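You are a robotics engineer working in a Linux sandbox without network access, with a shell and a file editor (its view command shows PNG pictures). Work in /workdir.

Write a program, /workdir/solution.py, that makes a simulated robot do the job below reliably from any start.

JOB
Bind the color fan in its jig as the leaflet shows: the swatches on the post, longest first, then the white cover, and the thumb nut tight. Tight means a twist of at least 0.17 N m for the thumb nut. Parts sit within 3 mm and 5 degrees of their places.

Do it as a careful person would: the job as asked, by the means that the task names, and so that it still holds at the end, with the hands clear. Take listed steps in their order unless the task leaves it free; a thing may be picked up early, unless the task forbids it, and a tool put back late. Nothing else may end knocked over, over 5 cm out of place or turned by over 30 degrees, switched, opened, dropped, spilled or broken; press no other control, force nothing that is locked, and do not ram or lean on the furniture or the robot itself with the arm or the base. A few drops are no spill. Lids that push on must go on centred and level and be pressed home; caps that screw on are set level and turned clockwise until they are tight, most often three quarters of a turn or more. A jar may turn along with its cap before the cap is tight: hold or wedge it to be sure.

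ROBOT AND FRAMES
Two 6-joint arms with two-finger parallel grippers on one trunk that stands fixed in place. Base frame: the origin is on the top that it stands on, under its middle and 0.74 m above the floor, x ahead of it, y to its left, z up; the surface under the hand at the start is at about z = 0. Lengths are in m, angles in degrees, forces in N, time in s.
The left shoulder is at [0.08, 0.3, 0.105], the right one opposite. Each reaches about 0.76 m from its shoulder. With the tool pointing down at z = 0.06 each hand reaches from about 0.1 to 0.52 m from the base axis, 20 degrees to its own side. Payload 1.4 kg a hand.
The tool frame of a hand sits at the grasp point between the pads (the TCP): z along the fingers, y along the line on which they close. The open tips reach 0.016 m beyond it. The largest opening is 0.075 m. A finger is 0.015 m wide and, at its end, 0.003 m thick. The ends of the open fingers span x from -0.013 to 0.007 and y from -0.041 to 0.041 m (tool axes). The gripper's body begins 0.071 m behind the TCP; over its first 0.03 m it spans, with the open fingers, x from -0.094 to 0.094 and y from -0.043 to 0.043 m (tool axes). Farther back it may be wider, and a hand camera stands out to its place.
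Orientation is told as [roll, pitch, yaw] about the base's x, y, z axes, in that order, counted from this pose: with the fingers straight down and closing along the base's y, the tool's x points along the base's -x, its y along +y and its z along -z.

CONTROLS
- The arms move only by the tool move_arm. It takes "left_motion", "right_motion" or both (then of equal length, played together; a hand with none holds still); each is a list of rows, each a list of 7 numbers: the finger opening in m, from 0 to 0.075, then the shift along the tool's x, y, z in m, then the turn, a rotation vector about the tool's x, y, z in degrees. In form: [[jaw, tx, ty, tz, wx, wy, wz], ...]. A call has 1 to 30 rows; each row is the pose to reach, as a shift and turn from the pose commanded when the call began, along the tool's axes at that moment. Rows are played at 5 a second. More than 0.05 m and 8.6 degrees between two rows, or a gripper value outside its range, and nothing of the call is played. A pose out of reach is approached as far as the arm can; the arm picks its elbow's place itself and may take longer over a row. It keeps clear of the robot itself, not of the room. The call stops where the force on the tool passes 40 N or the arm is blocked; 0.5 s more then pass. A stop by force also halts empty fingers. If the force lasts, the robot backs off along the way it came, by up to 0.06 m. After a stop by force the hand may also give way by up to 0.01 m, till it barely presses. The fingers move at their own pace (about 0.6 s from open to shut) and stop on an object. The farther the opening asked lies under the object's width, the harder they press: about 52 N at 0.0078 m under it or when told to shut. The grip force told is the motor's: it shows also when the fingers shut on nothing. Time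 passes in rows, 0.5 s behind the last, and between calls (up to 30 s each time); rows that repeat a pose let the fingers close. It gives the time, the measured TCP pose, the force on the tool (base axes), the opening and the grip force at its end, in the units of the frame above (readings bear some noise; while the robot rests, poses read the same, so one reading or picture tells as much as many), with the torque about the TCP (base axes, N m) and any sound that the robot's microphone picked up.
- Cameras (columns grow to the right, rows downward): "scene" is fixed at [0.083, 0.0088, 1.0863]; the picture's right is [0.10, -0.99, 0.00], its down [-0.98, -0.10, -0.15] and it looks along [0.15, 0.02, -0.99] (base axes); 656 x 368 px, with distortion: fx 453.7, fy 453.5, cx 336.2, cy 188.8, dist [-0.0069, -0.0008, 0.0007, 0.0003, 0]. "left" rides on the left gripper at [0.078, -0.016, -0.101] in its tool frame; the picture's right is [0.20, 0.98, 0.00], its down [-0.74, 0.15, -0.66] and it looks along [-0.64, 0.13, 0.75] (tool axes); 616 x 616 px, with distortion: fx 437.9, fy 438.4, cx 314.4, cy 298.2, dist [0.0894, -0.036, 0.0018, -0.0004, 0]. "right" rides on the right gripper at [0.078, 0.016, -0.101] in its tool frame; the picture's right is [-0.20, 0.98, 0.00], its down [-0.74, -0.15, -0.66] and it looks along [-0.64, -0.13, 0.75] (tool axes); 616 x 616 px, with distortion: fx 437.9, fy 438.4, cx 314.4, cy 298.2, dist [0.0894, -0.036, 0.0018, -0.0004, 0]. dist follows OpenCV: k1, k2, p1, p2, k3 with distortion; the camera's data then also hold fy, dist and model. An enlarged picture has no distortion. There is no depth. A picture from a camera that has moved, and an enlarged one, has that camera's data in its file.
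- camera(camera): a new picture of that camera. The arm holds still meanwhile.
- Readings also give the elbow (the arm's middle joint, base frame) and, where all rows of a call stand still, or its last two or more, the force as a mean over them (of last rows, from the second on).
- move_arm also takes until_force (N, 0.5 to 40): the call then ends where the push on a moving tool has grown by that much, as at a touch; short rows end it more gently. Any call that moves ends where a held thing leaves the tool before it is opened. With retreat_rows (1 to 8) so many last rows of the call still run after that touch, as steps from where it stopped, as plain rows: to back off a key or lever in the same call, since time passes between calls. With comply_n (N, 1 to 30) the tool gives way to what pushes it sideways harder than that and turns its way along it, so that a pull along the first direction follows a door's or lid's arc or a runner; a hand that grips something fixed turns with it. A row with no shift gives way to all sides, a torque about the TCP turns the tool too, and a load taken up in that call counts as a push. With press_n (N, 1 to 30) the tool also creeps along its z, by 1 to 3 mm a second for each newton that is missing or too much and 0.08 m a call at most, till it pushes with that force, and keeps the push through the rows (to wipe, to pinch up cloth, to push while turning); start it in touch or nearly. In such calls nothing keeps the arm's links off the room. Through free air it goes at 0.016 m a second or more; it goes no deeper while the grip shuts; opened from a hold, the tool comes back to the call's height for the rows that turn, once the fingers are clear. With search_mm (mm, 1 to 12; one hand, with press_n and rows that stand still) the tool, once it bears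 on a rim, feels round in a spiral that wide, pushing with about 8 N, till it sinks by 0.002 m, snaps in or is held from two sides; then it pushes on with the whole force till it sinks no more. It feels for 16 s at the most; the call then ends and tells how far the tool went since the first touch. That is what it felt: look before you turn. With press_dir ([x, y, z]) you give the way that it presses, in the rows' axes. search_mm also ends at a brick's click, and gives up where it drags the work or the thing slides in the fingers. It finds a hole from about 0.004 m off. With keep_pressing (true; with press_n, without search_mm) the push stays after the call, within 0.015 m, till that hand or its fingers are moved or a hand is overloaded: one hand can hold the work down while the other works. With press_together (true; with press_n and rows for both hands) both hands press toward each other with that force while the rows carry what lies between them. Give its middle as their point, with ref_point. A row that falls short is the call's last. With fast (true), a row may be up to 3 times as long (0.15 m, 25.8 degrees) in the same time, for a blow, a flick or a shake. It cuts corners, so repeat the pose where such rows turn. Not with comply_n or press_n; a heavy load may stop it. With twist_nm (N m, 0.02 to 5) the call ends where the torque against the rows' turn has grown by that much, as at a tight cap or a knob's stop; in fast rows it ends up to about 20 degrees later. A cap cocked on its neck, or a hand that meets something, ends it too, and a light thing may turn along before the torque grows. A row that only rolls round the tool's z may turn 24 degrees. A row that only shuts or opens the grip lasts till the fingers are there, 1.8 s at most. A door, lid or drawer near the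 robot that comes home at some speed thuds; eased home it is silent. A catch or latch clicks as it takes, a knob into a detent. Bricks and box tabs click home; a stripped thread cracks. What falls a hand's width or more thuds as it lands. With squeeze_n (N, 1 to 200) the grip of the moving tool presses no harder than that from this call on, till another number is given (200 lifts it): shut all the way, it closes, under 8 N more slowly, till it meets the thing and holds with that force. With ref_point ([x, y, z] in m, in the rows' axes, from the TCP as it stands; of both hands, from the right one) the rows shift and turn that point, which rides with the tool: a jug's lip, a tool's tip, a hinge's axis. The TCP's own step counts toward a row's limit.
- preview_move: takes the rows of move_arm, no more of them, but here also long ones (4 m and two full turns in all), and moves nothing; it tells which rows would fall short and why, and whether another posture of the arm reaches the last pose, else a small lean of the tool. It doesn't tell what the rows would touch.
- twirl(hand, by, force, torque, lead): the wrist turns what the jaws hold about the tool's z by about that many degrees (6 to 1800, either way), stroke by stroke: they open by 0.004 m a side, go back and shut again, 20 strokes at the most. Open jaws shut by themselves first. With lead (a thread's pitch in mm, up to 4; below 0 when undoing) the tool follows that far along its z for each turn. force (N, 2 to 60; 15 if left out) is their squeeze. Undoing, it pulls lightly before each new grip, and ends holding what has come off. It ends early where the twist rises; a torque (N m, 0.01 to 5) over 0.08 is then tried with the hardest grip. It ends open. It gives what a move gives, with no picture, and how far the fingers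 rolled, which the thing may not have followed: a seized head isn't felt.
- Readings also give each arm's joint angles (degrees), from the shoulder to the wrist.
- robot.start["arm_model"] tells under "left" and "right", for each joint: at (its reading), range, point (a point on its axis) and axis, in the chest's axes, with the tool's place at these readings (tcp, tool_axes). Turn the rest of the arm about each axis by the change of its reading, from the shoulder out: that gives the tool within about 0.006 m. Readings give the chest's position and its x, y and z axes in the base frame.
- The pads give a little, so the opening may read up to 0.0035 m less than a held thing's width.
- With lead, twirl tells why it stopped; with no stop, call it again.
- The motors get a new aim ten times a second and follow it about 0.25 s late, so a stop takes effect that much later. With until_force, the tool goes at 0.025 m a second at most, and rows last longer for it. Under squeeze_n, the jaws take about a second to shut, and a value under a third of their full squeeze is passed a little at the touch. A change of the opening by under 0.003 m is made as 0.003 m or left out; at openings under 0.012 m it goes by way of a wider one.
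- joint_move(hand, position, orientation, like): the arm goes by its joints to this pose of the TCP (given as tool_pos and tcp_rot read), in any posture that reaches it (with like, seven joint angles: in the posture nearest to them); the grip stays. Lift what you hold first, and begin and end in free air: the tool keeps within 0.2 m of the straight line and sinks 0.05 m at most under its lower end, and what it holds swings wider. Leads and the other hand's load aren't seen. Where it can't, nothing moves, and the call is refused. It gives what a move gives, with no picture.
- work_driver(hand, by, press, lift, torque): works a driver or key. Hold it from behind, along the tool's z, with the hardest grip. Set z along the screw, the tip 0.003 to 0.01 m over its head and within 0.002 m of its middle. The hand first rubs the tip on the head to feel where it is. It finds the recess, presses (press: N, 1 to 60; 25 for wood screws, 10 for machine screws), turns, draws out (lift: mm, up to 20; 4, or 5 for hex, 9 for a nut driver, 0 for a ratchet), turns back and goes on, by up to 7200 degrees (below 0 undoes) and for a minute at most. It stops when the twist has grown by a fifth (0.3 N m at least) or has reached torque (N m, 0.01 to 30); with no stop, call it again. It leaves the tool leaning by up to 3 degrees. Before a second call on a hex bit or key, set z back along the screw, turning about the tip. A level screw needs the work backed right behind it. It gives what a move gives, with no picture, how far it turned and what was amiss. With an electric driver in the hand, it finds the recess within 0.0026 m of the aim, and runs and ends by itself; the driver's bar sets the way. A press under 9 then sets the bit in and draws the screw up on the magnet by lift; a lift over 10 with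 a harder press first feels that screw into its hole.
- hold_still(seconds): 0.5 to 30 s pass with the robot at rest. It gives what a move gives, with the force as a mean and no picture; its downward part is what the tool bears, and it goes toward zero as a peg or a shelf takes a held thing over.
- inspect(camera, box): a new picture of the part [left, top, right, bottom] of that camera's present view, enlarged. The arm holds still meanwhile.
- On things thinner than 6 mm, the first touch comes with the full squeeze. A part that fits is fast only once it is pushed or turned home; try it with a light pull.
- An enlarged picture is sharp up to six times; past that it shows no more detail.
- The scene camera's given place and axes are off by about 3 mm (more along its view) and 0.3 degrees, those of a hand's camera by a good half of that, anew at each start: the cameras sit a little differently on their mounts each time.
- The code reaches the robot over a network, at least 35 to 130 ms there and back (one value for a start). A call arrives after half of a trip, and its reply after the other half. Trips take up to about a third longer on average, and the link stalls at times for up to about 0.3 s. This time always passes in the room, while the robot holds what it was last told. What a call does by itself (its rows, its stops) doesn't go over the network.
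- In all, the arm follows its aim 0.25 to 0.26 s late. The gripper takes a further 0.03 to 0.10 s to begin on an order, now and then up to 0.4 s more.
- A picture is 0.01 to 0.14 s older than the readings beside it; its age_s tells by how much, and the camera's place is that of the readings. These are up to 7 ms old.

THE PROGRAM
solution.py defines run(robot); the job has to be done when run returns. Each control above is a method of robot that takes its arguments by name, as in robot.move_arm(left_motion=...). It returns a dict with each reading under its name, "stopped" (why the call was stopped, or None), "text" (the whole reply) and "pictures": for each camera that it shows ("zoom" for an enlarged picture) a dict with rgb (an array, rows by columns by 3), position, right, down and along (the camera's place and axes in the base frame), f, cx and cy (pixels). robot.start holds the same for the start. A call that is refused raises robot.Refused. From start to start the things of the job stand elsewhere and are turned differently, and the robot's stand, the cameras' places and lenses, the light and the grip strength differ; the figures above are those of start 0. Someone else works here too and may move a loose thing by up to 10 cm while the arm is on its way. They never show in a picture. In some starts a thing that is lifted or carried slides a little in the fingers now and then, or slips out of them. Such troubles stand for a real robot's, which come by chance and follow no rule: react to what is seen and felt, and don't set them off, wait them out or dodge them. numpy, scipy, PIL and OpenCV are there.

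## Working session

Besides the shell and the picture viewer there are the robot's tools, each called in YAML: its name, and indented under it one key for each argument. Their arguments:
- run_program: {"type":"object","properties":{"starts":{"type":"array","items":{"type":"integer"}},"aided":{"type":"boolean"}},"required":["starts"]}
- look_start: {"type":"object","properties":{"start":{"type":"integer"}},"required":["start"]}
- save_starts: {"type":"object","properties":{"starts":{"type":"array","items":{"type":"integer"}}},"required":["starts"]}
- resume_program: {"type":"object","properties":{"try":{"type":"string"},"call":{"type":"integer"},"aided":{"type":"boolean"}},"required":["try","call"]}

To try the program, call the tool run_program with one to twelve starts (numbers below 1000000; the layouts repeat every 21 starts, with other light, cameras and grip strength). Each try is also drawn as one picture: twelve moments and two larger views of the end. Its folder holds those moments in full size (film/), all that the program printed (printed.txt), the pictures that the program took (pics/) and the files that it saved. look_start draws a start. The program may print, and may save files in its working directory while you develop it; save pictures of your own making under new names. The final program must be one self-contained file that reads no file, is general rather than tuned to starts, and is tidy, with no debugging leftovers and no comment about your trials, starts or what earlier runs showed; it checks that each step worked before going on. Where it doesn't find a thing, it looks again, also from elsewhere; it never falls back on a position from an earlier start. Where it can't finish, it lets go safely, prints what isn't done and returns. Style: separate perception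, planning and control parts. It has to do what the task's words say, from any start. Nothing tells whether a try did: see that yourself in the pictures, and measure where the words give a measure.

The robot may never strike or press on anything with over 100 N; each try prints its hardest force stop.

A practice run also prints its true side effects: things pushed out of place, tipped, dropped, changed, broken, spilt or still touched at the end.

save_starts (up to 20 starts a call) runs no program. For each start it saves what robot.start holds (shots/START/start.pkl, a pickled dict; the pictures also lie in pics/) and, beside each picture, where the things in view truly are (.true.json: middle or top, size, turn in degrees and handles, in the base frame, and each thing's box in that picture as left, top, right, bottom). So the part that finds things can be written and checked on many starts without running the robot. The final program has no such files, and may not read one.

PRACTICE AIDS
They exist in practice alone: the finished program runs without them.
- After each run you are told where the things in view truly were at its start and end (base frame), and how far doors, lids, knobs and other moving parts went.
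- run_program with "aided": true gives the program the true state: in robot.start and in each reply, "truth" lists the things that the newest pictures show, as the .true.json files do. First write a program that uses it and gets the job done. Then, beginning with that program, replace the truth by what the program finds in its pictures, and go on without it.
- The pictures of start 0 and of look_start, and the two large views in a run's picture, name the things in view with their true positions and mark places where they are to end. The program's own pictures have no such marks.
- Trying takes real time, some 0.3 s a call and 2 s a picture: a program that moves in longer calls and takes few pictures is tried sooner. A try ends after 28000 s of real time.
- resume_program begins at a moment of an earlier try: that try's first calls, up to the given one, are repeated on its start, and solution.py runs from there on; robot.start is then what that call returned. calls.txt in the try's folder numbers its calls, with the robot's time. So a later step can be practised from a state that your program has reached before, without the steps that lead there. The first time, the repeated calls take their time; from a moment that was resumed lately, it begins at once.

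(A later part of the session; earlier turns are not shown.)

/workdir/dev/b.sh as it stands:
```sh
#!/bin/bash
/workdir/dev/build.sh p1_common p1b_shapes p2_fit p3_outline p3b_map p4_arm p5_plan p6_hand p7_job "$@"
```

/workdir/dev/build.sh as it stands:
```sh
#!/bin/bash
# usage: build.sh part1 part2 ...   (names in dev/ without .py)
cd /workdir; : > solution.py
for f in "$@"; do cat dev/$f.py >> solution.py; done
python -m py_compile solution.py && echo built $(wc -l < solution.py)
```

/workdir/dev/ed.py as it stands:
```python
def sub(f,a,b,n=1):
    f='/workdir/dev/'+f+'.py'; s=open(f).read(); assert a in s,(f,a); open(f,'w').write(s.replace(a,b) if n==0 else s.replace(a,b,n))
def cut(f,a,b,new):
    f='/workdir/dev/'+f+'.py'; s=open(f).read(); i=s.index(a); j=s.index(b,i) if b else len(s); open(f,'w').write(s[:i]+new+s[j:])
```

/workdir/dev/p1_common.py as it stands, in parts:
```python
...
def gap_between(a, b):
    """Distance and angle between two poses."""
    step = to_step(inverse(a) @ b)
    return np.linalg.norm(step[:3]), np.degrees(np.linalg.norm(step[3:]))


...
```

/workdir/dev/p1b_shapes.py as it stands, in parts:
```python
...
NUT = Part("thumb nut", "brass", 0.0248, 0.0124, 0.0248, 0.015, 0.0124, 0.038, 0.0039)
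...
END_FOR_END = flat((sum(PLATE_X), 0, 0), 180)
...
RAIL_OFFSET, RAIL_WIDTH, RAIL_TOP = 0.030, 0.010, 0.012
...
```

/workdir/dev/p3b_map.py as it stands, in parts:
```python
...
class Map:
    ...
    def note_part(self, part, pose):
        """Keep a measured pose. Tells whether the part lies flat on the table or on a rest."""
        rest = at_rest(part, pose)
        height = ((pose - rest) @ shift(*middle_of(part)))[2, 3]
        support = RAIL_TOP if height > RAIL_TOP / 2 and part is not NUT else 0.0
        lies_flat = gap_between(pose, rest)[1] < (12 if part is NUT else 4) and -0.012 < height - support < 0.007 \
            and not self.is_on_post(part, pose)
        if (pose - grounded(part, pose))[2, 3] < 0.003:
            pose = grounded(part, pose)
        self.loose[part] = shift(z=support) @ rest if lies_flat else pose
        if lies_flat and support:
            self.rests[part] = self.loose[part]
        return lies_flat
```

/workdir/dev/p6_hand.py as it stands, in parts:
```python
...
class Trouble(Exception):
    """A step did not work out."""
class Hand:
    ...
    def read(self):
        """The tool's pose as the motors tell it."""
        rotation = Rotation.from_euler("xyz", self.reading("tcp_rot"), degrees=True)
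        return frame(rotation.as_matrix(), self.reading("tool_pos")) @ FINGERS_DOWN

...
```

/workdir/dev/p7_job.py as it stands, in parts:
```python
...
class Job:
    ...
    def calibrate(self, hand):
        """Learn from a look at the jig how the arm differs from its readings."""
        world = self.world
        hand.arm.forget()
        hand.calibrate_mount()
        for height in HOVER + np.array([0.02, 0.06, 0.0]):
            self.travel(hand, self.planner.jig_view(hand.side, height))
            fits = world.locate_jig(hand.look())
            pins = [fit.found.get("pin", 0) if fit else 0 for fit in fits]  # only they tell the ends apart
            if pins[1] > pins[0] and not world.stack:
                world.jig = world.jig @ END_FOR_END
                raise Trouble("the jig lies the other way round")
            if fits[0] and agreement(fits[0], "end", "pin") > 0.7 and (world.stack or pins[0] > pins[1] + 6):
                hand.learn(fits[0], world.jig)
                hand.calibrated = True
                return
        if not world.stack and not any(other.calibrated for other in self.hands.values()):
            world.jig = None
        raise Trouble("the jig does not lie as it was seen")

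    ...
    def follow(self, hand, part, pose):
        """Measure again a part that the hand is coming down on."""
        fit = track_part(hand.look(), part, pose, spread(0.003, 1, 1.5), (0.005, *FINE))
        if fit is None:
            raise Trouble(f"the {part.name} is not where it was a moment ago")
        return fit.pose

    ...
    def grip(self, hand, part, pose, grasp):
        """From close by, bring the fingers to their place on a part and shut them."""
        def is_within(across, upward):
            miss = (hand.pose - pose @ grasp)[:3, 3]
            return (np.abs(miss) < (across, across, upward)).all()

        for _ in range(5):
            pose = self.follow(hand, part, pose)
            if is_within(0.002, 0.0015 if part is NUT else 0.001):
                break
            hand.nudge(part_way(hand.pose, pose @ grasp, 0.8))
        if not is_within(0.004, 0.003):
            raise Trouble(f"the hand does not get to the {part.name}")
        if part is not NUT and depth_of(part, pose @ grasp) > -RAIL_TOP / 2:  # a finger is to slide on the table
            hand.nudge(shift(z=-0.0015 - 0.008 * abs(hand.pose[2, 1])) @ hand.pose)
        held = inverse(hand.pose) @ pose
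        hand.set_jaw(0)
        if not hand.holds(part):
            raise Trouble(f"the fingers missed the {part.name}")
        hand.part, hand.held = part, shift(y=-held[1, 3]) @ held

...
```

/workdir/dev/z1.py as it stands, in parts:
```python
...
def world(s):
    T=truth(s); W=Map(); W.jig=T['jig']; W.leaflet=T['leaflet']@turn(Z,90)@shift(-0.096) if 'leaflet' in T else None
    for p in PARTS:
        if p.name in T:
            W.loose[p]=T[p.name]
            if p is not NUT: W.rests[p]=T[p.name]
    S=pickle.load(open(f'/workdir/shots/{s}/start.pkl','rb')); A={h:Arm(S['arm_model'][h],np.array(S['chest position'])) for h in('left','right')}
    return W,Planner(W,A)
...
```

```bash
cd /workdir; python - <<'E'
exec(open('/workdir/dev/ed.py').read())
sub('p7_job','''            if pins[1] > pins[0] and not world.stack:
                world.jig = world.jig @ END_FOR_END
                raise Trouble("the jig lies the other way round")
''','''            if pins[1] > pins[0] and not world.stack:
                break
''')
sub('p7_job','''            world.jig = None
        raise Trouble("the jig does not lie as it was seen")''','''            world.jig = world.jig @ END_FOR_END if fits[1] else None
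        raise Trouble("the jig does not lie as it was seen")''')
sub('p7_job','''        for _ in range(5):
            pose = self.follow(hand, part, pose)
            if is_within(0.002, 0.0015 if part is NUT else 0.001):
''','''        for slack in (0, 0, 0.0003, 0.0006, 0.001):  # the joints' friction makes the last millimetre a matter of luck
            pose = self.follow(hand, part, pose)
            if is_within(0.002 + slack, slack + (0.0015 if part is NUT else 0.001)):
''')
sub('p3b_map','''        support = RAIL_TOP if height > RAIL_TOP / 2 and part is not NUT else 0.0
''','''        unmoved = part in self.rests and gap_between(self.rests[part], pose)[0] < 0.008
        support = RAIL_TOP if unmoved or (height > RAIL_TOP / 2 and part is not NUT) else 0.0
''')
E
awk 'length>120 {print FILENAME": "FNR}' dev/p*_*.py; sed -n '/def calibrate/,/# Picking up/p' dev/p7_job.py; cat dev/p2_fit.py
```

```text
    def calibrate(self, hand):
        """Learn from a look at the jig how the arm differs from its readings."""
        world = self.world
        hand.arm.forget()
        hand.calibrate_mount()
        for height in HOVER + np.array([0.02, 0.06, 0.0]):
            self.travel(hand, self.planner.jig_view(hand.side, height))
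            fits = world.locate_jig(hand.look())
            pins = [fit.found.get("pin", 0) if fit else 0 for fit in fits]  # only they tell the ends apart
            if pins[1] > pins[0] and not world.stack:
                break
            if fits[0] and agreement(fits[0], "end", "pin") > 0.7 and (world.stack or pins[0] > pins[1] + 6):
                hand.learn(fits[0], world.jig)
                hand.calibrated = True
                return
        if not world.stack and not any(other.calibrated for other in self.hands.values()):
            world.jig = world.jig @ END_FOR_END if fits[1] else None
        raise Trouble("the jig does not lie as it was seen")

    # Picking up and putting down
# --------------------------------------------------------------------------------------
# Perception: pictures and the fitting of outlines
# --------------------------------------------------------------------------------------

class Picture:
    """A picture with its camera; `hidden` marks the pixels that the robot itself covers."""

    def __init__(self, data):
        self.rgb = np.ascontiguousarray(data["rgb"], np.float32)
        axes = np.array([data["right"], data["down"], data["along"]]).T
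        self.pose = frame(Rotation.from_matrix(axes).as_matrix(), data["position"])
        self.focal = np.array([data["f"], data.get("fy", data["f"])])
        self.centre = np.array([data["cx"], data["cy"]])
        self.dist = data.get("dist")
        self.hidden = np.zeros(self.rgb.shape[:2], np.uint8)

    def pixels(self, points):
        """Where points, given in the camera's frame, appear."""
        xy = points[..., :2] / np.maximum(points[..., 2:], 1e-3)
        if self.dist is not None:
            k1, k2, p1, p2, k3 = self.dist
            x, y = xy[..., 0], xy[..., 1]
            r2 = np.minimum(x * x + y * y, 1.5)
            gain = 1 + r2 * (k1 + r2 * (k2 + r2 * k3))
            xy = np.stack([x * gain + 2 * p1 * x * y + p2 * (r2 + 2 * x * x),
                           y * gain + p1 * (r2 + 2 * y * y) + 2 * p2 * x * y], -1)
        return np.clip(xy * self.focal + self.centre, -2e4, 2e4)

    def colours(self, pixels):
        grid = pixels.reshape(len(pixels), -1, 2).astype(np.float32)
        found = cv2.remap(self.rgb, grid, None, cv2.INTER_LINEAR, borderMode=cv2.BORDER_REPLICATE)
        return found.reshape(pixels.shape[:-1] + (3,))

    def shows(self, pixels, hidden=None):
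        hidden = self.hidden if hidden is None else hidden
        u, v = np.moveaxis(np.rint(pixels).astype(int), -1, 0)
        height, width = hidden.shape
        inside = (u >= 1) & (v >= 1) & (u < width - 1) & (v < height - 1)
        return inside & (hidden[np.clip(v, 0, height - 1), np.clip(u, 0, width - 1)] == 0)

    def table_colour(self):
        """The middle one of the picture's greyish colours."""
        colours = self.rgb[::4, ::4][self.hidden[::4, ::4] == 0]
        high, low = colours.max(1), colours.min(1)
        grey = colours[(high > 50) & (low > 0.66 * high)]
        return np.median(grey, 0) if len(grey) > 100 else np.full(3, 128.0)

    def hide(self, bodies, margin):
        """Mark convex bodies, given in the map's frame, as hidden."""
        self.hidden = self.covered_by([carry(inverse(self.pose), b) for b in bodies], margin)

    def covered_by(self, bodies, margin=0.0):
        """`hidden` with convex bodies added, each given by points in the camera's frame."""
        mask = self.hidden.copy()
        for body in bodies:
            body = body[body[:, 2] > 0.01]
            if len(body) < 3:
                continue
            hull = cv2.convexHull(np.rint(self.pixels(body)).astype(np.int32))
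            cv2.fillConvexPoly(mask, hull, 1)
            width = int(2 * margin * self.focal[0] / body[:, 2].mean())
            if width:
                cv2.polylines(mask, [hull], True, 1, min(width, 200))
        return mask


# Points on edges, with the edge's direction and the way from the inside to the outside.
# `measure` turns colours into a number that falls by about one across such an edge.
Edges = namedtuple("Edges", "name points along outward measure")
Fit = namedtuple("Fit", "pose covariance found expected")


def ring_edges(name, centre, radius, measure, inward=False, count=16):
    outward = circle(1.0, count)
    return Edges(name, centre + radius * outward, np.cross(Z, outward),
                 -outward if inward else outward, measure)


def line_edges(name, start, end, outward, measure, pitch=0.002):
    start, end = np.array(start, float), np.array(end, float)
    count = max(2, int(np.linalg.norm(end - start) / pitch + 0.3))
    points = start + (np.arange(count)[:, None] + 0.5) / count * (end - start)
    return Edges(name, points, np.tile(unit(end - start), (count, 1)),
                 np.tile(outward, (count, 1)), measure)


def some_edges(edges, keep):
    return edges._replace(points=edges.points[keep], along=edges.along[keep],
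                          outward=edges.outward[keep])


def trace_edges(picture, pose, edges, reach, hidden):
    """Search across each edge point, `reach` metres to either side, for the edge in the picture.

    Returns the points in view, the edge's pixels, its normals and which were found.
    """
    points = carry(pose, edges.points)
    pixels = picture.pixels(points)
    along = unit(picture.pixels(carry(pose, edges.points + 1e-4 * edges.along)) - pixels)
    normal = along[:, ::-1] * [1, -1]
    outward = picture.pixels(carry(pose, edges.points + 1e-4 * edges.outward)) - pixels
    normal *= np.where(np.sum(normal * outward, 1) < 0, -1, 1)[:, None]
    seen = (points[:, 2] > 0.02) & picture.shows(pixels + 4 * normal, hidden) \
        & picture.shows(pixels - 4 * normal, hidden)
    if not seen.any():
        return None
    pixels, along, normal = pixels[seen], along[seen], normal[seen]
    width = np.clip(reach * picture.focal[0] / points[seen, 2], 1.5, 60)[:, None]
    steps = np.arange(-np.ceil(width.max()) - 4, np.ceil(width.max()) + 4.1, 0.5)
    across = pixels[:, None] + steps[:, None] * normal[:, None]
    colours = np.mean([picture.colours(across + k * along[:, None]) for k in (-1.5, 0, 1.5)], 0)
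    offsets = np.arange(-3, 3.1, 0.5)
    kernel = -offsets * np.exp(-0.5 * (offsets / 1.2) ** 2)
    kernel /= kernel[kernel > 0].sum()
    fall = cv2.filter2D(edges.measure(colours).astype(np.float32), -1, kernel[None],
                        borderType=cv2.BORDER_REPLICATE)
    peak = np.zeros(fall.shape, bool)
    peak[:, 1:-1] = (fall[:, 1:-1] >= fall[:, :-2]) & (fall[:, 1:-1] > fall[:, 2:])
    usable = peak & (np.abs(steps) <= width) & picture.shows(across, hidden)
    rating = np.where(usable, fall * np.exp(-0.5 * (steps / width) ** 2), 0)
    best = np.clip(rating.argmax(1), 1, len(steps) - 2)
    rows = np.arange(len(best))
    before, top, after = (fall[rows, best + k] for k in (-1, 0, 1))
    fine = 0.25 * (before - after) / np.minimum(before - 2 * top + after, -1e-6)
    where = steps[best] + np.clip(fine, -0.5, 0.5)
    found = (rating[rows, best] > 0) & (top > 0.15)
    return edges.points[seen], pixels + where[:, None] * normal, normal, found


def fit_outline(picture, outline, prior, covariance, reaches, bodies=(), hidden=None, start=None):
    """The pose of a thing in the camera's frame that lays its edges on those in the picture.

    `outline(eye, reach)` gives the edges as seen from the point `eye` of the thing's frame;
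    `bodies` are convex bodies in that frame which hide some of them.
    """
    pose = prior if start is None else start
    belief = np.linalg.inv(covariance)
    result = Fit(pose, covariance, {}, {})
    for reach in reaches:
        mask = picture.covered_by([carry(pose, body) for body in bodies], 0.0007)
        if hidden is not None:
            mask |= hidden
        traced = [(edges.name, trace_edges(picture, pose, edges, reach, mask))
                  for edges in outline(inverse(pose)[:3, 3], reach) if len(edges.points)]
        traced = [(name, trace) for name, trace in traced if trace is not None]
        if not traced:
            break
        names = np.concatenate([[name] * len(trace[0]) for name, trace in traced])
        points, pixels, normal, found = (np.concatenate(c) for c in zip(*[t for _, t in traced]))
        per_metre = picture.focal[0] / carry(pose, points)[:, 2]

        def misses(guess):
            return np.sum((picture.pixels(carry(guess, points)) - pixels) * normal, 1)

        for share in (1.0, 0.6, 0.4, 0.3, 0.25):
            miss = misses(pose)
            slopes = np.array([misses(pose @ from_step(s * 1e-5)) - miss
                               for s in np.eye(6)]).T / 1e-5
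            scale = np.maximum(share * reach * per_metre, 0.7)
            weight = found / (1 + (miss / scale) ** 2) ** 2 / np.maximum(0.5 * scale, 1.0) ** 2
            knowledge = belief + slopes.T @ (slopes * weight[:, None])
            pull = belief @ to_step(inverse(prior) @ pose) + slopes.T @ (weight * miss)
            pose = pose @ from_step(-np.linalg.solve(knowledge, pull))
        good = found & (np.abs(misses(pose)) < np.maximum(0.0004 * per_metre, 1.0))
        kinds = sorted(set(names))
        result = Fit(pose, np.linalg.inv(knowledge),
                     {kind: int(good[names == kind].sum()) for kind in kinds},
                     {kind: int((names == kind).sum()) for kind in kinds})
    return result


def agreement(fit, *kinds):
    """The share of the expected edge points that were found where the fit puts them."""
    kinds = kinds or fit.expected
    return sum(fit.found.get(k, 0) for k in kinds) / max(1, sum(fit.expected.get(k, 0) for k in kinds))


def rating(fit, par=0.6):
    """By how many the edge points that were found exceed a share of the expected ones."""
    return sum(fit.found.values()) - par * sum(fit.expected.values())
```

```bash
cd /workdir; cat dev/p3_outline.py
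```

```text
# --------------------------------------------------------------------------------------
# Perception: colours and outlines of the things
# --------------------------------------------------------------------------------------

# Hue, its tolerance and the range of saturation, with the table's colour counted as grey.
TINTS = {"red": (0, 11, 0.42, 1.1), "orange": (20, 8, 0.60, 1.1), "yellow": (45, 9, 0.50, 1.1),
         "green": (129, 35, 0.25, 1.1), "blue": (227, 30, 0.35, 1.1),
         "brass": (39, 10, 0.50, 1.1), "glaring brass": (50, 12, 0.24, 1.1), "wood": (30, 11, 0.27, 0.62)}


def ramp(values, middle, width):
    return np.clip(0.5 + (values - middle) / width, 0, 1)


def hsv_of(colours):
    rows = np.ascontiguousarray(colours, np.float32).reshape(-1, 1, 3)
    return np.moveaxis(cv2.cvtColor(rows, cv2.COLOR_RGB2HSV).reshape(colours.shape), -1, 0)


def evidence(name, colours, darkest=0.2):
    """From 0 to 1, how well colours (relative to the table's) suit a named one."""
    hue, saturation, value = hsv_of(colours)
    if name == "white":  # brighter than the table, and less green
        rosy = np.minimum(colours[..., 0], colours[..., 2]) / np.maximum(colours[..., 1], 0.01) - 1
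        return ramp(value + 3 * np.clip(rosy, -0.02, 0.04), 1.2, 0.16) * ramp(-saturation, -0.22, 0.1)
    if name == "black":
        return ramp(-value, -0.65, 0.2) * ramp(-saturation, -0.35, 0.1)
    middle, tolerance, least, most = TINTS[name]
    suits = ramp(-np.abs(wrap(hue - middle)), -tolerance, 0.5 * tolerance) * ramp(value, darkest, 0.1) \
        * ramp(saturation, least, 0.12) * ramp(-saturation, -most, 0.12)
    return np.maximum(suits, evidence("glaring brass", colours, 1.4)) if name == "brass" else suits


def woodiness(colours):
    return (colours[..., 0] - colours[..., 2]) / 100


def greyness(colours):
    return 3 * colours.min(-1) / (colours.max(-1) + 5) + colours.min(-1) / 100


def paleness(colours):
    return 3 * np.log(colours.min(-1) + 10)


def darkness(colours):
    return -2 * np.log(colours.mean(-1) + 5)


def contrast(colours):
    """The measure that best parts the two sides of the edge near the middle of each row."""
    middle = colours.shape[1] // 2
    change = colours[:, middle - 9:middle - 3].mean(1) - colours[:, middle + 4:middle + 10].mean(1)
    size = np.linalg.norm(change, axis=1, keepdims=True)
    return np.einsum("ijk,ik->ij", colours, unit(change) / np.maximum(size, 35.0))


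def fingertip_outline(gap):
    """The edges of the two fingertips that the hand's own camera sees, in the tool's frame."""
    edges = []
    for side in (-1, 1):
        for out, *ends in [(1, (0.0055, 0.0032, 0.014), (0.0062, 0.0048, 0.002)),
                           (-1, (0.004, 0, TIP), (-0.004, 0, TIP)),
                           (-1, (-0.0066, 0, 0.0145), (-0.0195, 0, 0.0))]:
            start, end = (np.array(ends) + gap / 2 * Y) * [1, side, 1]
            edges.append(line_edges("finger", start, end, out * side * Y, darkness, 0.0012))
    return lambda eye, reach: edges


def jig_outline(eye, reach):
    """The edges of the jig's wood: round the plate, the pocket and the screws; and the pins' tops."""
    def sides(xs, y):
        return [(np.array([xs[0], -y, 0]), np.array([xs[0], y, 0]), -X),
                (np.array([xs[1], -y, 0]), np.array([xs[1], y, 0]), X),
                (np.array([xs[0], y, 0]), np.array([xs[1], y, 0]), Y),
                (np.array([xs[0], -y, 0]), np.array([xs[1], -y, 0]), -Y)]

    edges = []
    for start, end, out in sides(PLATE_X, PLATE_Y):
        height = PLATE_BEVEL if (eye - start) @ out > 0 else PLATE_TOP - PLATE_BEVEL
        ray = unit(np.array([(eye - start) @ out, eye[2] - height]))
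        offset = height * Z + PLATE_BEVEL * ((ray[1] - 1) * out - ray[0] * Z)
        edges.append(line_edges("end" if out[0] else "side", start + offset, end + offset, out,
                                woodiness, 0.002 if out[0] else 0.003))
    for start, end, out in sides(POCKET_X, POCKET_Y):
        edges.append(line_edges("pocket", start + POCKET_TOP * Z, end + POCKET_TOP * Z, -out,
                                woodiness, 0.002 if out[0] else 0.004))
    if reach < 0.004:
        edges += [ring_edges("end", at, 0.004, woodiness, inward=True) for at in SCREWS]
    if reach < 0.0015:
        edges += [ring_edges("pin", pin + PIN_TOP * Z, PIN_TOP_RADIUS, contrast) for pin in PINS]
    elif reach < 0.004:
        edges += [ring_edges("pin", pin + PIN_TOP * Z, PIN_TOP_RADIUS, greyness) for pin in PINS]
    return edges


def leaflet_outline(eye, reach):
    """The four edges of the leaflet's face."""
    top, half = np.array([LEAFLET_TOP[0], 0, LEAFLET_TOP[1]]), LEAFLET_WIDTH / 2 * Y
    foot = 0.02 * top
    sides = [(foot - half, foot + half, -top), (top - half, top + half, top),
             (foot - half, top - half, -Y), (foot + half, top + half, Y)]
    return [line_edges("side", start, end, unit(out), paleness, 0.008) for start, end, out in sides]


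def meets_drum(eye, points, drum):
    """Whether the lines from the eye through these points meet a drum that stands on the z axis."""
    rays = points - eye + 1e-9
    nearest = -(rays[:, :2] @ eye[:2]) / np.sum(rays[:, :2] ** 2, 1)
    limits = np.sort((np.array([drum.low, drum.high]) - eye[2]) / rays[:, 2:], 1)
    return np.linalg.norm(eye[:2] + np.clip(nearest, *limits.T)[:, None] * rays[:, :2], axis=1) < drum.radius


def nut_outline(table):
    """The nut's silhouette from any side, found by its colour; from close by also its inner edges.

    From a low angle its flat faces look pale, so that the colour does not tell their edges.
    """
    def tint(colours):
        return evidence(NUT.colour, colours / table, 0.1)

    def outline(eye, reach):
        fine, edges = reach < 0.0015, []
        measure, near = contrast if fine else tint, WHEEL if eye[2] > NUT.foot else COLLAR
        for drum, other, height, face in ((WHEEL, COLLAR, WHEEL.high, Z), (WHEEL, COLLAR, WHEEL.low, -Z),
                                          (COLLAR, WHEEL, COLLAR.low, -Z)):
            ring = ring_edges("side", height * Z, drum.radius, measure, count=int(drum.radius / 0.00023))
            view = unit(eye - ring.points)
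            on_side, on_face = np.sum(view * ring.outward, 1), view @ face
            overlaps = meets_drum(eye, ring.points, other)
            ring = ring._replace(outward=unit(ring.outward + face))
            is_border = ((on_side > 0) != (on_face > 0)) & ~overlaps
            edges.append(some_edges(ring, is_border & (fine | (on_face < 0) | (on_face > 0.45))))
            if fine:
                is_brink = (on_face > 0.08) & np.where(overlaps, drum is near, on_side > 0.18)
                edges.append(some_edges(ring, is_brink)._replace(name="brink"))
        for (drum, other), side in itertools.product(((WHEEL, COLLAR), (COLLAR, WHEEL)), (-1, 1)):
            out = side * unit(np.cross(Z, eye))
            line = line_edges("side", drum.radius * out + drum.low * Z, drum.radius * out + drum.high * Z, out, measure)
            edges.append(some_edges(line, ~meets_drum(eye, line.points, other)))
        for height, face, radius in ((NUT.height, Z, HOLE_RADIUS), (0.0, -Z, COLLAR_BORE)):
            if fine and unit(eye - height * Z) @ face > 0.08:
                edges.append(ring_edges("hole", height * Z, radius, contrast, True, 24))
        return edges
    return outline


def swatch_outline(part, table):
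    """A swatch's silhouette, found by its colour; from close by also its top face and its hole."""
    def tint(colours):
        return paleness(colours) if part.colour == "white" else evidence(part.colour, colours / table, 0.1)

    points, outward = rim_of(part)
    along = np.cross(Z, outward)
    ends = np.abs(outward[:, 0]) > 0.5
    top = points + part.height * Z

    def outline(eye, reach):
        facing = np.sum(unit(eye - points) * outward, 1)
        fine = reach < 0.0015
        rim = Edges("side", np.where(facing[:, None] > 0, points, top), along, outward, contrast if fine else tint)
        edges = [some_edges(rim, ~ends), some_edges(rim, ends)._replace(name="end")]
        if fine:
            edges.append(some_edges(Edges("brink", top, along, outward, contrast), facing > 0.5))
            if unit(eye - part.height * Z)[2] > 0.08:
                edges.append(ring_edges("hole", part.height * Z, HOLE_RADIUS, contrast, True, 24))
        return edges
    return outline


def part_outline(part, table):
    return nut_outline(table) if part is NUT else swatch_outline(part, table)


def colour_share(picture, part, pose, table):
    """The share of a part that has the part's colour, of what is in view."""
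    points, outward = rim_of(part)
    inner = carry(pose, points - 0.004 * outward + (part.foot + part.height) / 2 * Z)
    pixels = picture.pixels(inner)
    seen = picture.shows(pixels) & (inner[:, 2] > 0.02)
    if seen.sum() < 8:
        return 0.0
    colours = picture.colours(pixels[seen]) / table
    if part.colour == "white":
        _, saturation, value = hsv_of(colours)
        return np.mean((saturation < 0.25) & (value > 0.5))
    return evidence(part.colour, colours, 0.1).mean()


# --------------------------------------------------------------------------------------
# Perception: finding things from above
# --------------------------------------------------------------------------------------

class TopView:
    """Pictures laid onto a square of a level plane, in colours relative to the table's."""

    def __init__(self, pictures, tables, centre, reach, pitch):
        self.pitch, self.height = pitch, centre[2]
        self.corner = np.array(centre[:2]) - reach
        steps = np.arange(0, 2 * reach, pitch)
        grid = np.dstack([*np.meshgrid(steps, steps), 0 * np.add.outer(steps, steps)])
        grid += [*self.corner, self.height]
        self.colours = np.ones(grid.shape, np.float32)
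        self.seen = np.zeros(grid.shape[:2], bool)
        for picture, table in zip(pictures, tables):
            points = carry(inverse(picture.pose), grid)
            pixels = picture.pixels(points)
            fresh = picture.shows(pixels) & (points[..., 2] > 0.02) & ~self.seen
            self.colours[fresh] = picture.colours(pixels)[fresh] / table
            self.seen |= fresh

    def cells(self, points):
        return (np.asarray(points)[..., :2] - self.corner) / self.pitch

    def sample(self, layer, points):
        cells = self.cells(points).astype(np.float32).reshape(-1, points.shape[-2], 2)
        found = cv2.remap(layer.astype(np.float32), cells, None, cv2.INTER_LINEAR)
        return found.reshape(points.shape[:-1])

    def ignore(self, points):
        """Count the convex area round these points as not seen."""
        mask = np.ones(self.seen.shape, np.uint8)
        cv2.fillConvexPoly(mask, cv2.convexHull(np.rint(self.cells(points)).astype(np.int32)), 0)
        self.seen &= mask > 0

    def layer(self, name):
        """The evidence for a colour; white is told against the brightness round about."""
        colours = self.colours
        if name == "white":
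            _, saturation, value = hsv_of(colours)
            grey, size = np.float32(self.seen & (saturation < 0.2)), (int(0.12 / self.pitch),) * 2
            usual = (cv2.blur(value * grey, size) + 0.01) / (cv2.blur(grey, size) + 0.01)
            light = cv2.medianBlur(np.clip(100 * np.where(grey, value, usual), 30, 255).astype(np.uint8),
                                   int(0.045 / self.pitch) * 2 + 1)
            colours = colours * (100 / light)[..., None]
        return evidence(name, colours) * self.seen

    def match(self, patches, yaws, within=None):
        """The best place for a pattern of (layer, (x0, x1, y0, y1), weight) rectangles."""
        size = int(max(np.hypot(max(-x0, x1), max(-y0, y1)) for _, (x0, x1, y0, y1), _ in patches)
                   / self.pitch) + 2
        top, left, bottom, right = within or (0, 0, *self.seen.shape)
        x, y = np.meshgrid(*[np.arange(-size, size + 1) * self.pitch] * 2)
        layers = {id(layer): np.pad(layer.astype(np.float32), size)[top:bottom + 2 * size, left:right + 2 * size]
                  for layer, _, _ in patches}
        best = (-np.inf, None)
        for yaw in yaws:
            cos, sin = np.cos(np.radians(yaw)), np.sin(np.radians(yaw))
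            u, v = cos * x + sin * y, cos * y - sin * x
            kernels = dict.fromkeys(layers, 0)
            for layer, (x0, x1, y0, y1), weight in patches:
                inside = ramp(np.minimum(u - x0, x1 - u), 0, self.pitch) \
                    * ramp(np.minimum(v - y0, y1 - v), 0, self.pitch)
                kernels[id(layer)] = kernels[id(layer)] + weight * inside * self.pitch ** 2
            score = sum(cv2.matchTemplate(layers[k], kernels[k].astype(np.float32), cv2.TM_CCORR)
                        for k in layers)
            row, column = np.unravel_index(score.argmax(), score.shape)
            if score[row, column] > best[0]:
                place = self.corner + self.pitch * np.array([left + column, top + row])
                best = (float(score[row, column]), flat((*place, 0), yaw))
        return best

    def blobs(self, layer, area, margin):
        """Windows round the largest patches of a layer."""
        solid = cv2.morphologyEx((layer > 0.5).astype(np.uint8), cv2.MORPH_OPEN, np.ones((3, 3)))
        stats = cv2.connectedComponentsWithStats(solid)[2]
        margin = int(margin / self.pitch)
        for label in 1 + np.argsort(-stats[1:, 4])[:6]:
            left, top, width, height, count = stats[label]
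            if count * self.pitch ** 2 > area:
                yield (max(top - margin, 0), max(left - margin, 0),
                       min(top + height + margin, len(layer)), min(left + width + margin, len(layer)))


def best_of(matches, least):
    score, pose = max(matches, key=lambda match: match[0], default=(-np.inf, None))
    return (score, pose) if score > least else (0.0, None)


def match_anywhere(view, patches, window):
    """Match a pattern that looks the same from both ends, first roughly and then finely."""
    yaw = yaw_of(view.match(patches, np.arange(0, 180, 9), window)[1])
    return view.match(patches, yaw + np.arange(-6, 7, 1.0), window)


def find_part(view, part, shunned):
    """A score and the level pose of a part whose top lies about in the view's plane, away from shunned places."""
    layer = view.layer(part.colour)
    fits = (2 * layer - 1) * view.seen
    x, y = part.length / 2, part.width / 2
    area = part.length * part.width
    if part is NUT:
        gap, band = 0.018, 0.026
        alone = [(layer, (-band, band, -band, band), -0.5 / (band ** 2 - gap ** 2)),
                 (layer, (-gap, gap, -gap, gap), 0.5 / (band ** 2 - gap ** 2))]
        cores = [(fits, (-0.0095, 0.0095, -half, half), 0.25 / 0.0095 / half) for half in (0.0095, 0.006)]
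        matches = [view.match([core] + alone, range(0, 180, 30), window)  # lying flat, or on its rim
                   for core in cores for window in view.blobs(layer, 0.25 * area, 0.01)]
    else:
        patches = [(fits, (-x, x, -y, y), 1 / area),
                   (layer, (-x - 0.012, x + 0.012, -y - 0.012, y + 0.012), -1 / area),
                   (layer, (-x - 0.002, x + 0.002, -y - 0.002, y + 0.002), 1 / area)]
        matches = [match_anywhere(view, patches, w) for w in view.blobs(layer, 0.15 * area, 0.04)]
    score, middle = best_of([(score, pose) for score, pose in matches
                             if all(np.linalg.norm(pose[:2, 3] - place[:2]) > 0.015 for place in shunned)], 0.3)
    if middle is None:
        return 0.0, None
    poses = [middle @ turn(Z, yaw) @ shift(part.back - x, 0, view.height - part.height)
             for yaw in (0, 180)]
    return score, max(poses, key=lambda pose: hole_score(view, layer, pose))


def hole_score(view, layer, pose):
    """How much a spot near the pose's origin looks like a hole; 0.3 where it is not seen."""
    centres = carry(pose, box_corners(np.arange(-0.004, 0.0041, 0.001), (-0.002, 0, 0.002), (0,)))
    if view.sample(view.seen, centres).min() < 0.5:
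        return 0.3
    shade = layer * ramp(hsv_of(view.colours)[2] / np.median(
        view.sample(hsv_of(view.colours)[2], centres[:, None] + circle(0.008))), 0.7, 0.4)
    ring = view.sample(shade, centres[:, None] + circle(0.007))
    core = view.sample(shade, centres[:, None] + circle(0.0015, 6))
    return (np.percentile(ring, 15, axis=1) - core.mean(1)).max()


def find_jig(view):
    """The jig's pose, from a view at the height of its pocket; None if it is not seen."""
    wood, black = view.layer("wood"), view.layer("black")
    fits = (2 * wood - 1) * view.seen
    x, y = np.ptp(PLATE_X) / 2, PLATE_Y
    pocket = np.array([-1, 1, 0, 0]) * np.ptp(POCKET_X) / 2 + np.array([0, 0, -1, 1]) * POCKET_Y
    area = 4 * x * y
    patches = [(fits, (-x, x, -y, y), 1 / area), (fits, pocket, -1 / area), (black, pocket, 1 / area),
               (wood, (-x - 0.02, x + 0.02, -y - 0.02, y + 0.02), -1 / area),
               (wood, (-x - 0.006, x + 0.006, -y - 0.006, y + 0.006), 1 / area)]
    _, middle = best_of([match_anywhere(view, patches, w) for w in view.blobs(wood, 0.1 * area, 0.03)], 0.3)
    if middle is None:
        return None
    jig = middle @ shift(-np.mean(PLATE_X))
    return max(jig, jig @ END_FOR_END, key=lambda pose: post_score(view, pose))


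def post_score(view, jig):
    """How much the back cover's black is broken round the place of the post."""
    points = carry(jig, box_corners(np.arange(-0.011, 0.021, 0.001), np.arange(-0.012, 0.0121, 0.001), (0,)))
    if view.sample(view.seen, points).mean() < 0.9:
        return 0.1
    value = view.sample(hsv_of(view.colours)[2], points)
    return np.ptp(np.percentile(value, [1, 99])) / np.median(value) - 0.2


def print_votes(picture):
    """From -1 to 1, how much each part of a picture looks like white paper with print on it."""
    light = (picture.rgb / picture.table_colour).min(2) + 0.01
    size = (int(0.02 * picture.focal[0] / np.linalg.norm(picture.pose[:3, 3] - (0.5, 0, 0.1))) * 2 + 1,) * 2
    paper = cv2.morphologyEx(light, cv2.MORPH_CLOSE, np.ones(size))
    ink = cv2.blur(np.minimum(1 - light / paper, 0.3), size)
    printed = ramp(paper, 1.12, 0.2) * ramp(ink, 0.04, 0.03)
    return cv2.blur(np.where(picture.hidden, printed / 2, 2 * printed - 1), size).astype(np.float32)


def find_leaflet(picture):
    """The pose in which the leaflet's face covers the most printed paper."""
    face = box_corners(np.linspace(0.05, 0.95, 8), np.linspace(-0.46, 0.46, 11), (0,))[:, [0, 1, 0]] \
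        * (LEAFLET_TOP[0], LEAFLET_WIDTH, LEAFLET_TOP[1])
    front = unit(np.array([-LEAFLET_TOP[1], 0, LEAFLET_TOP[0]]))
    votes = print_votes(picture)
    places = box_corners(np.arange(0.2, 0.8, 0.02), np.arange(-0.6, 0.6, 0.02), (0,))

    def best_at(yaw):
        points = carry(inverse(picture.pose), places[:, None] + carry(turn(Z, yaw), face))
        facing = np.maximum((picture.pose[:3, 3] - places) @ carry(turn(Z, yaw), front), 0)
        areas = facing[:, None] / np.maximum(points[..., 2], 0.1) ** 3
        scores = np.sum(areas * cv2.remap(votes, picture.pixels(points).astype(np.float32), None, cv2.INTER_LINEAR), 1)
        return scores.max(), flat(places[scores.argmax()], yaw)

    return best_of(map(best_at, range(-80, 81, 3)), -np.inf)[1]
```

```bash
cd /workdir; python - <<'E'
exec(open('/workdir/dev/ed.py').read())
sub('p7_job','''            world.jig = world.jig @ END_FOR_END if fits[1] else None
''','''            world.jig = world.jig @ END_FOR_END if fits[1] else None  # look at its other end, or seek it anew
''')
sub('p7_job',"  # the joints' friction makes the last millimetre a matter of luck","  # the joints' friction may keep the hand from settling")
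E
awk 'length>120 {print FILENAME": "FNR}' dev/p*_*.py; dev/b.sh dbg trace
```

```text
built 2348
```

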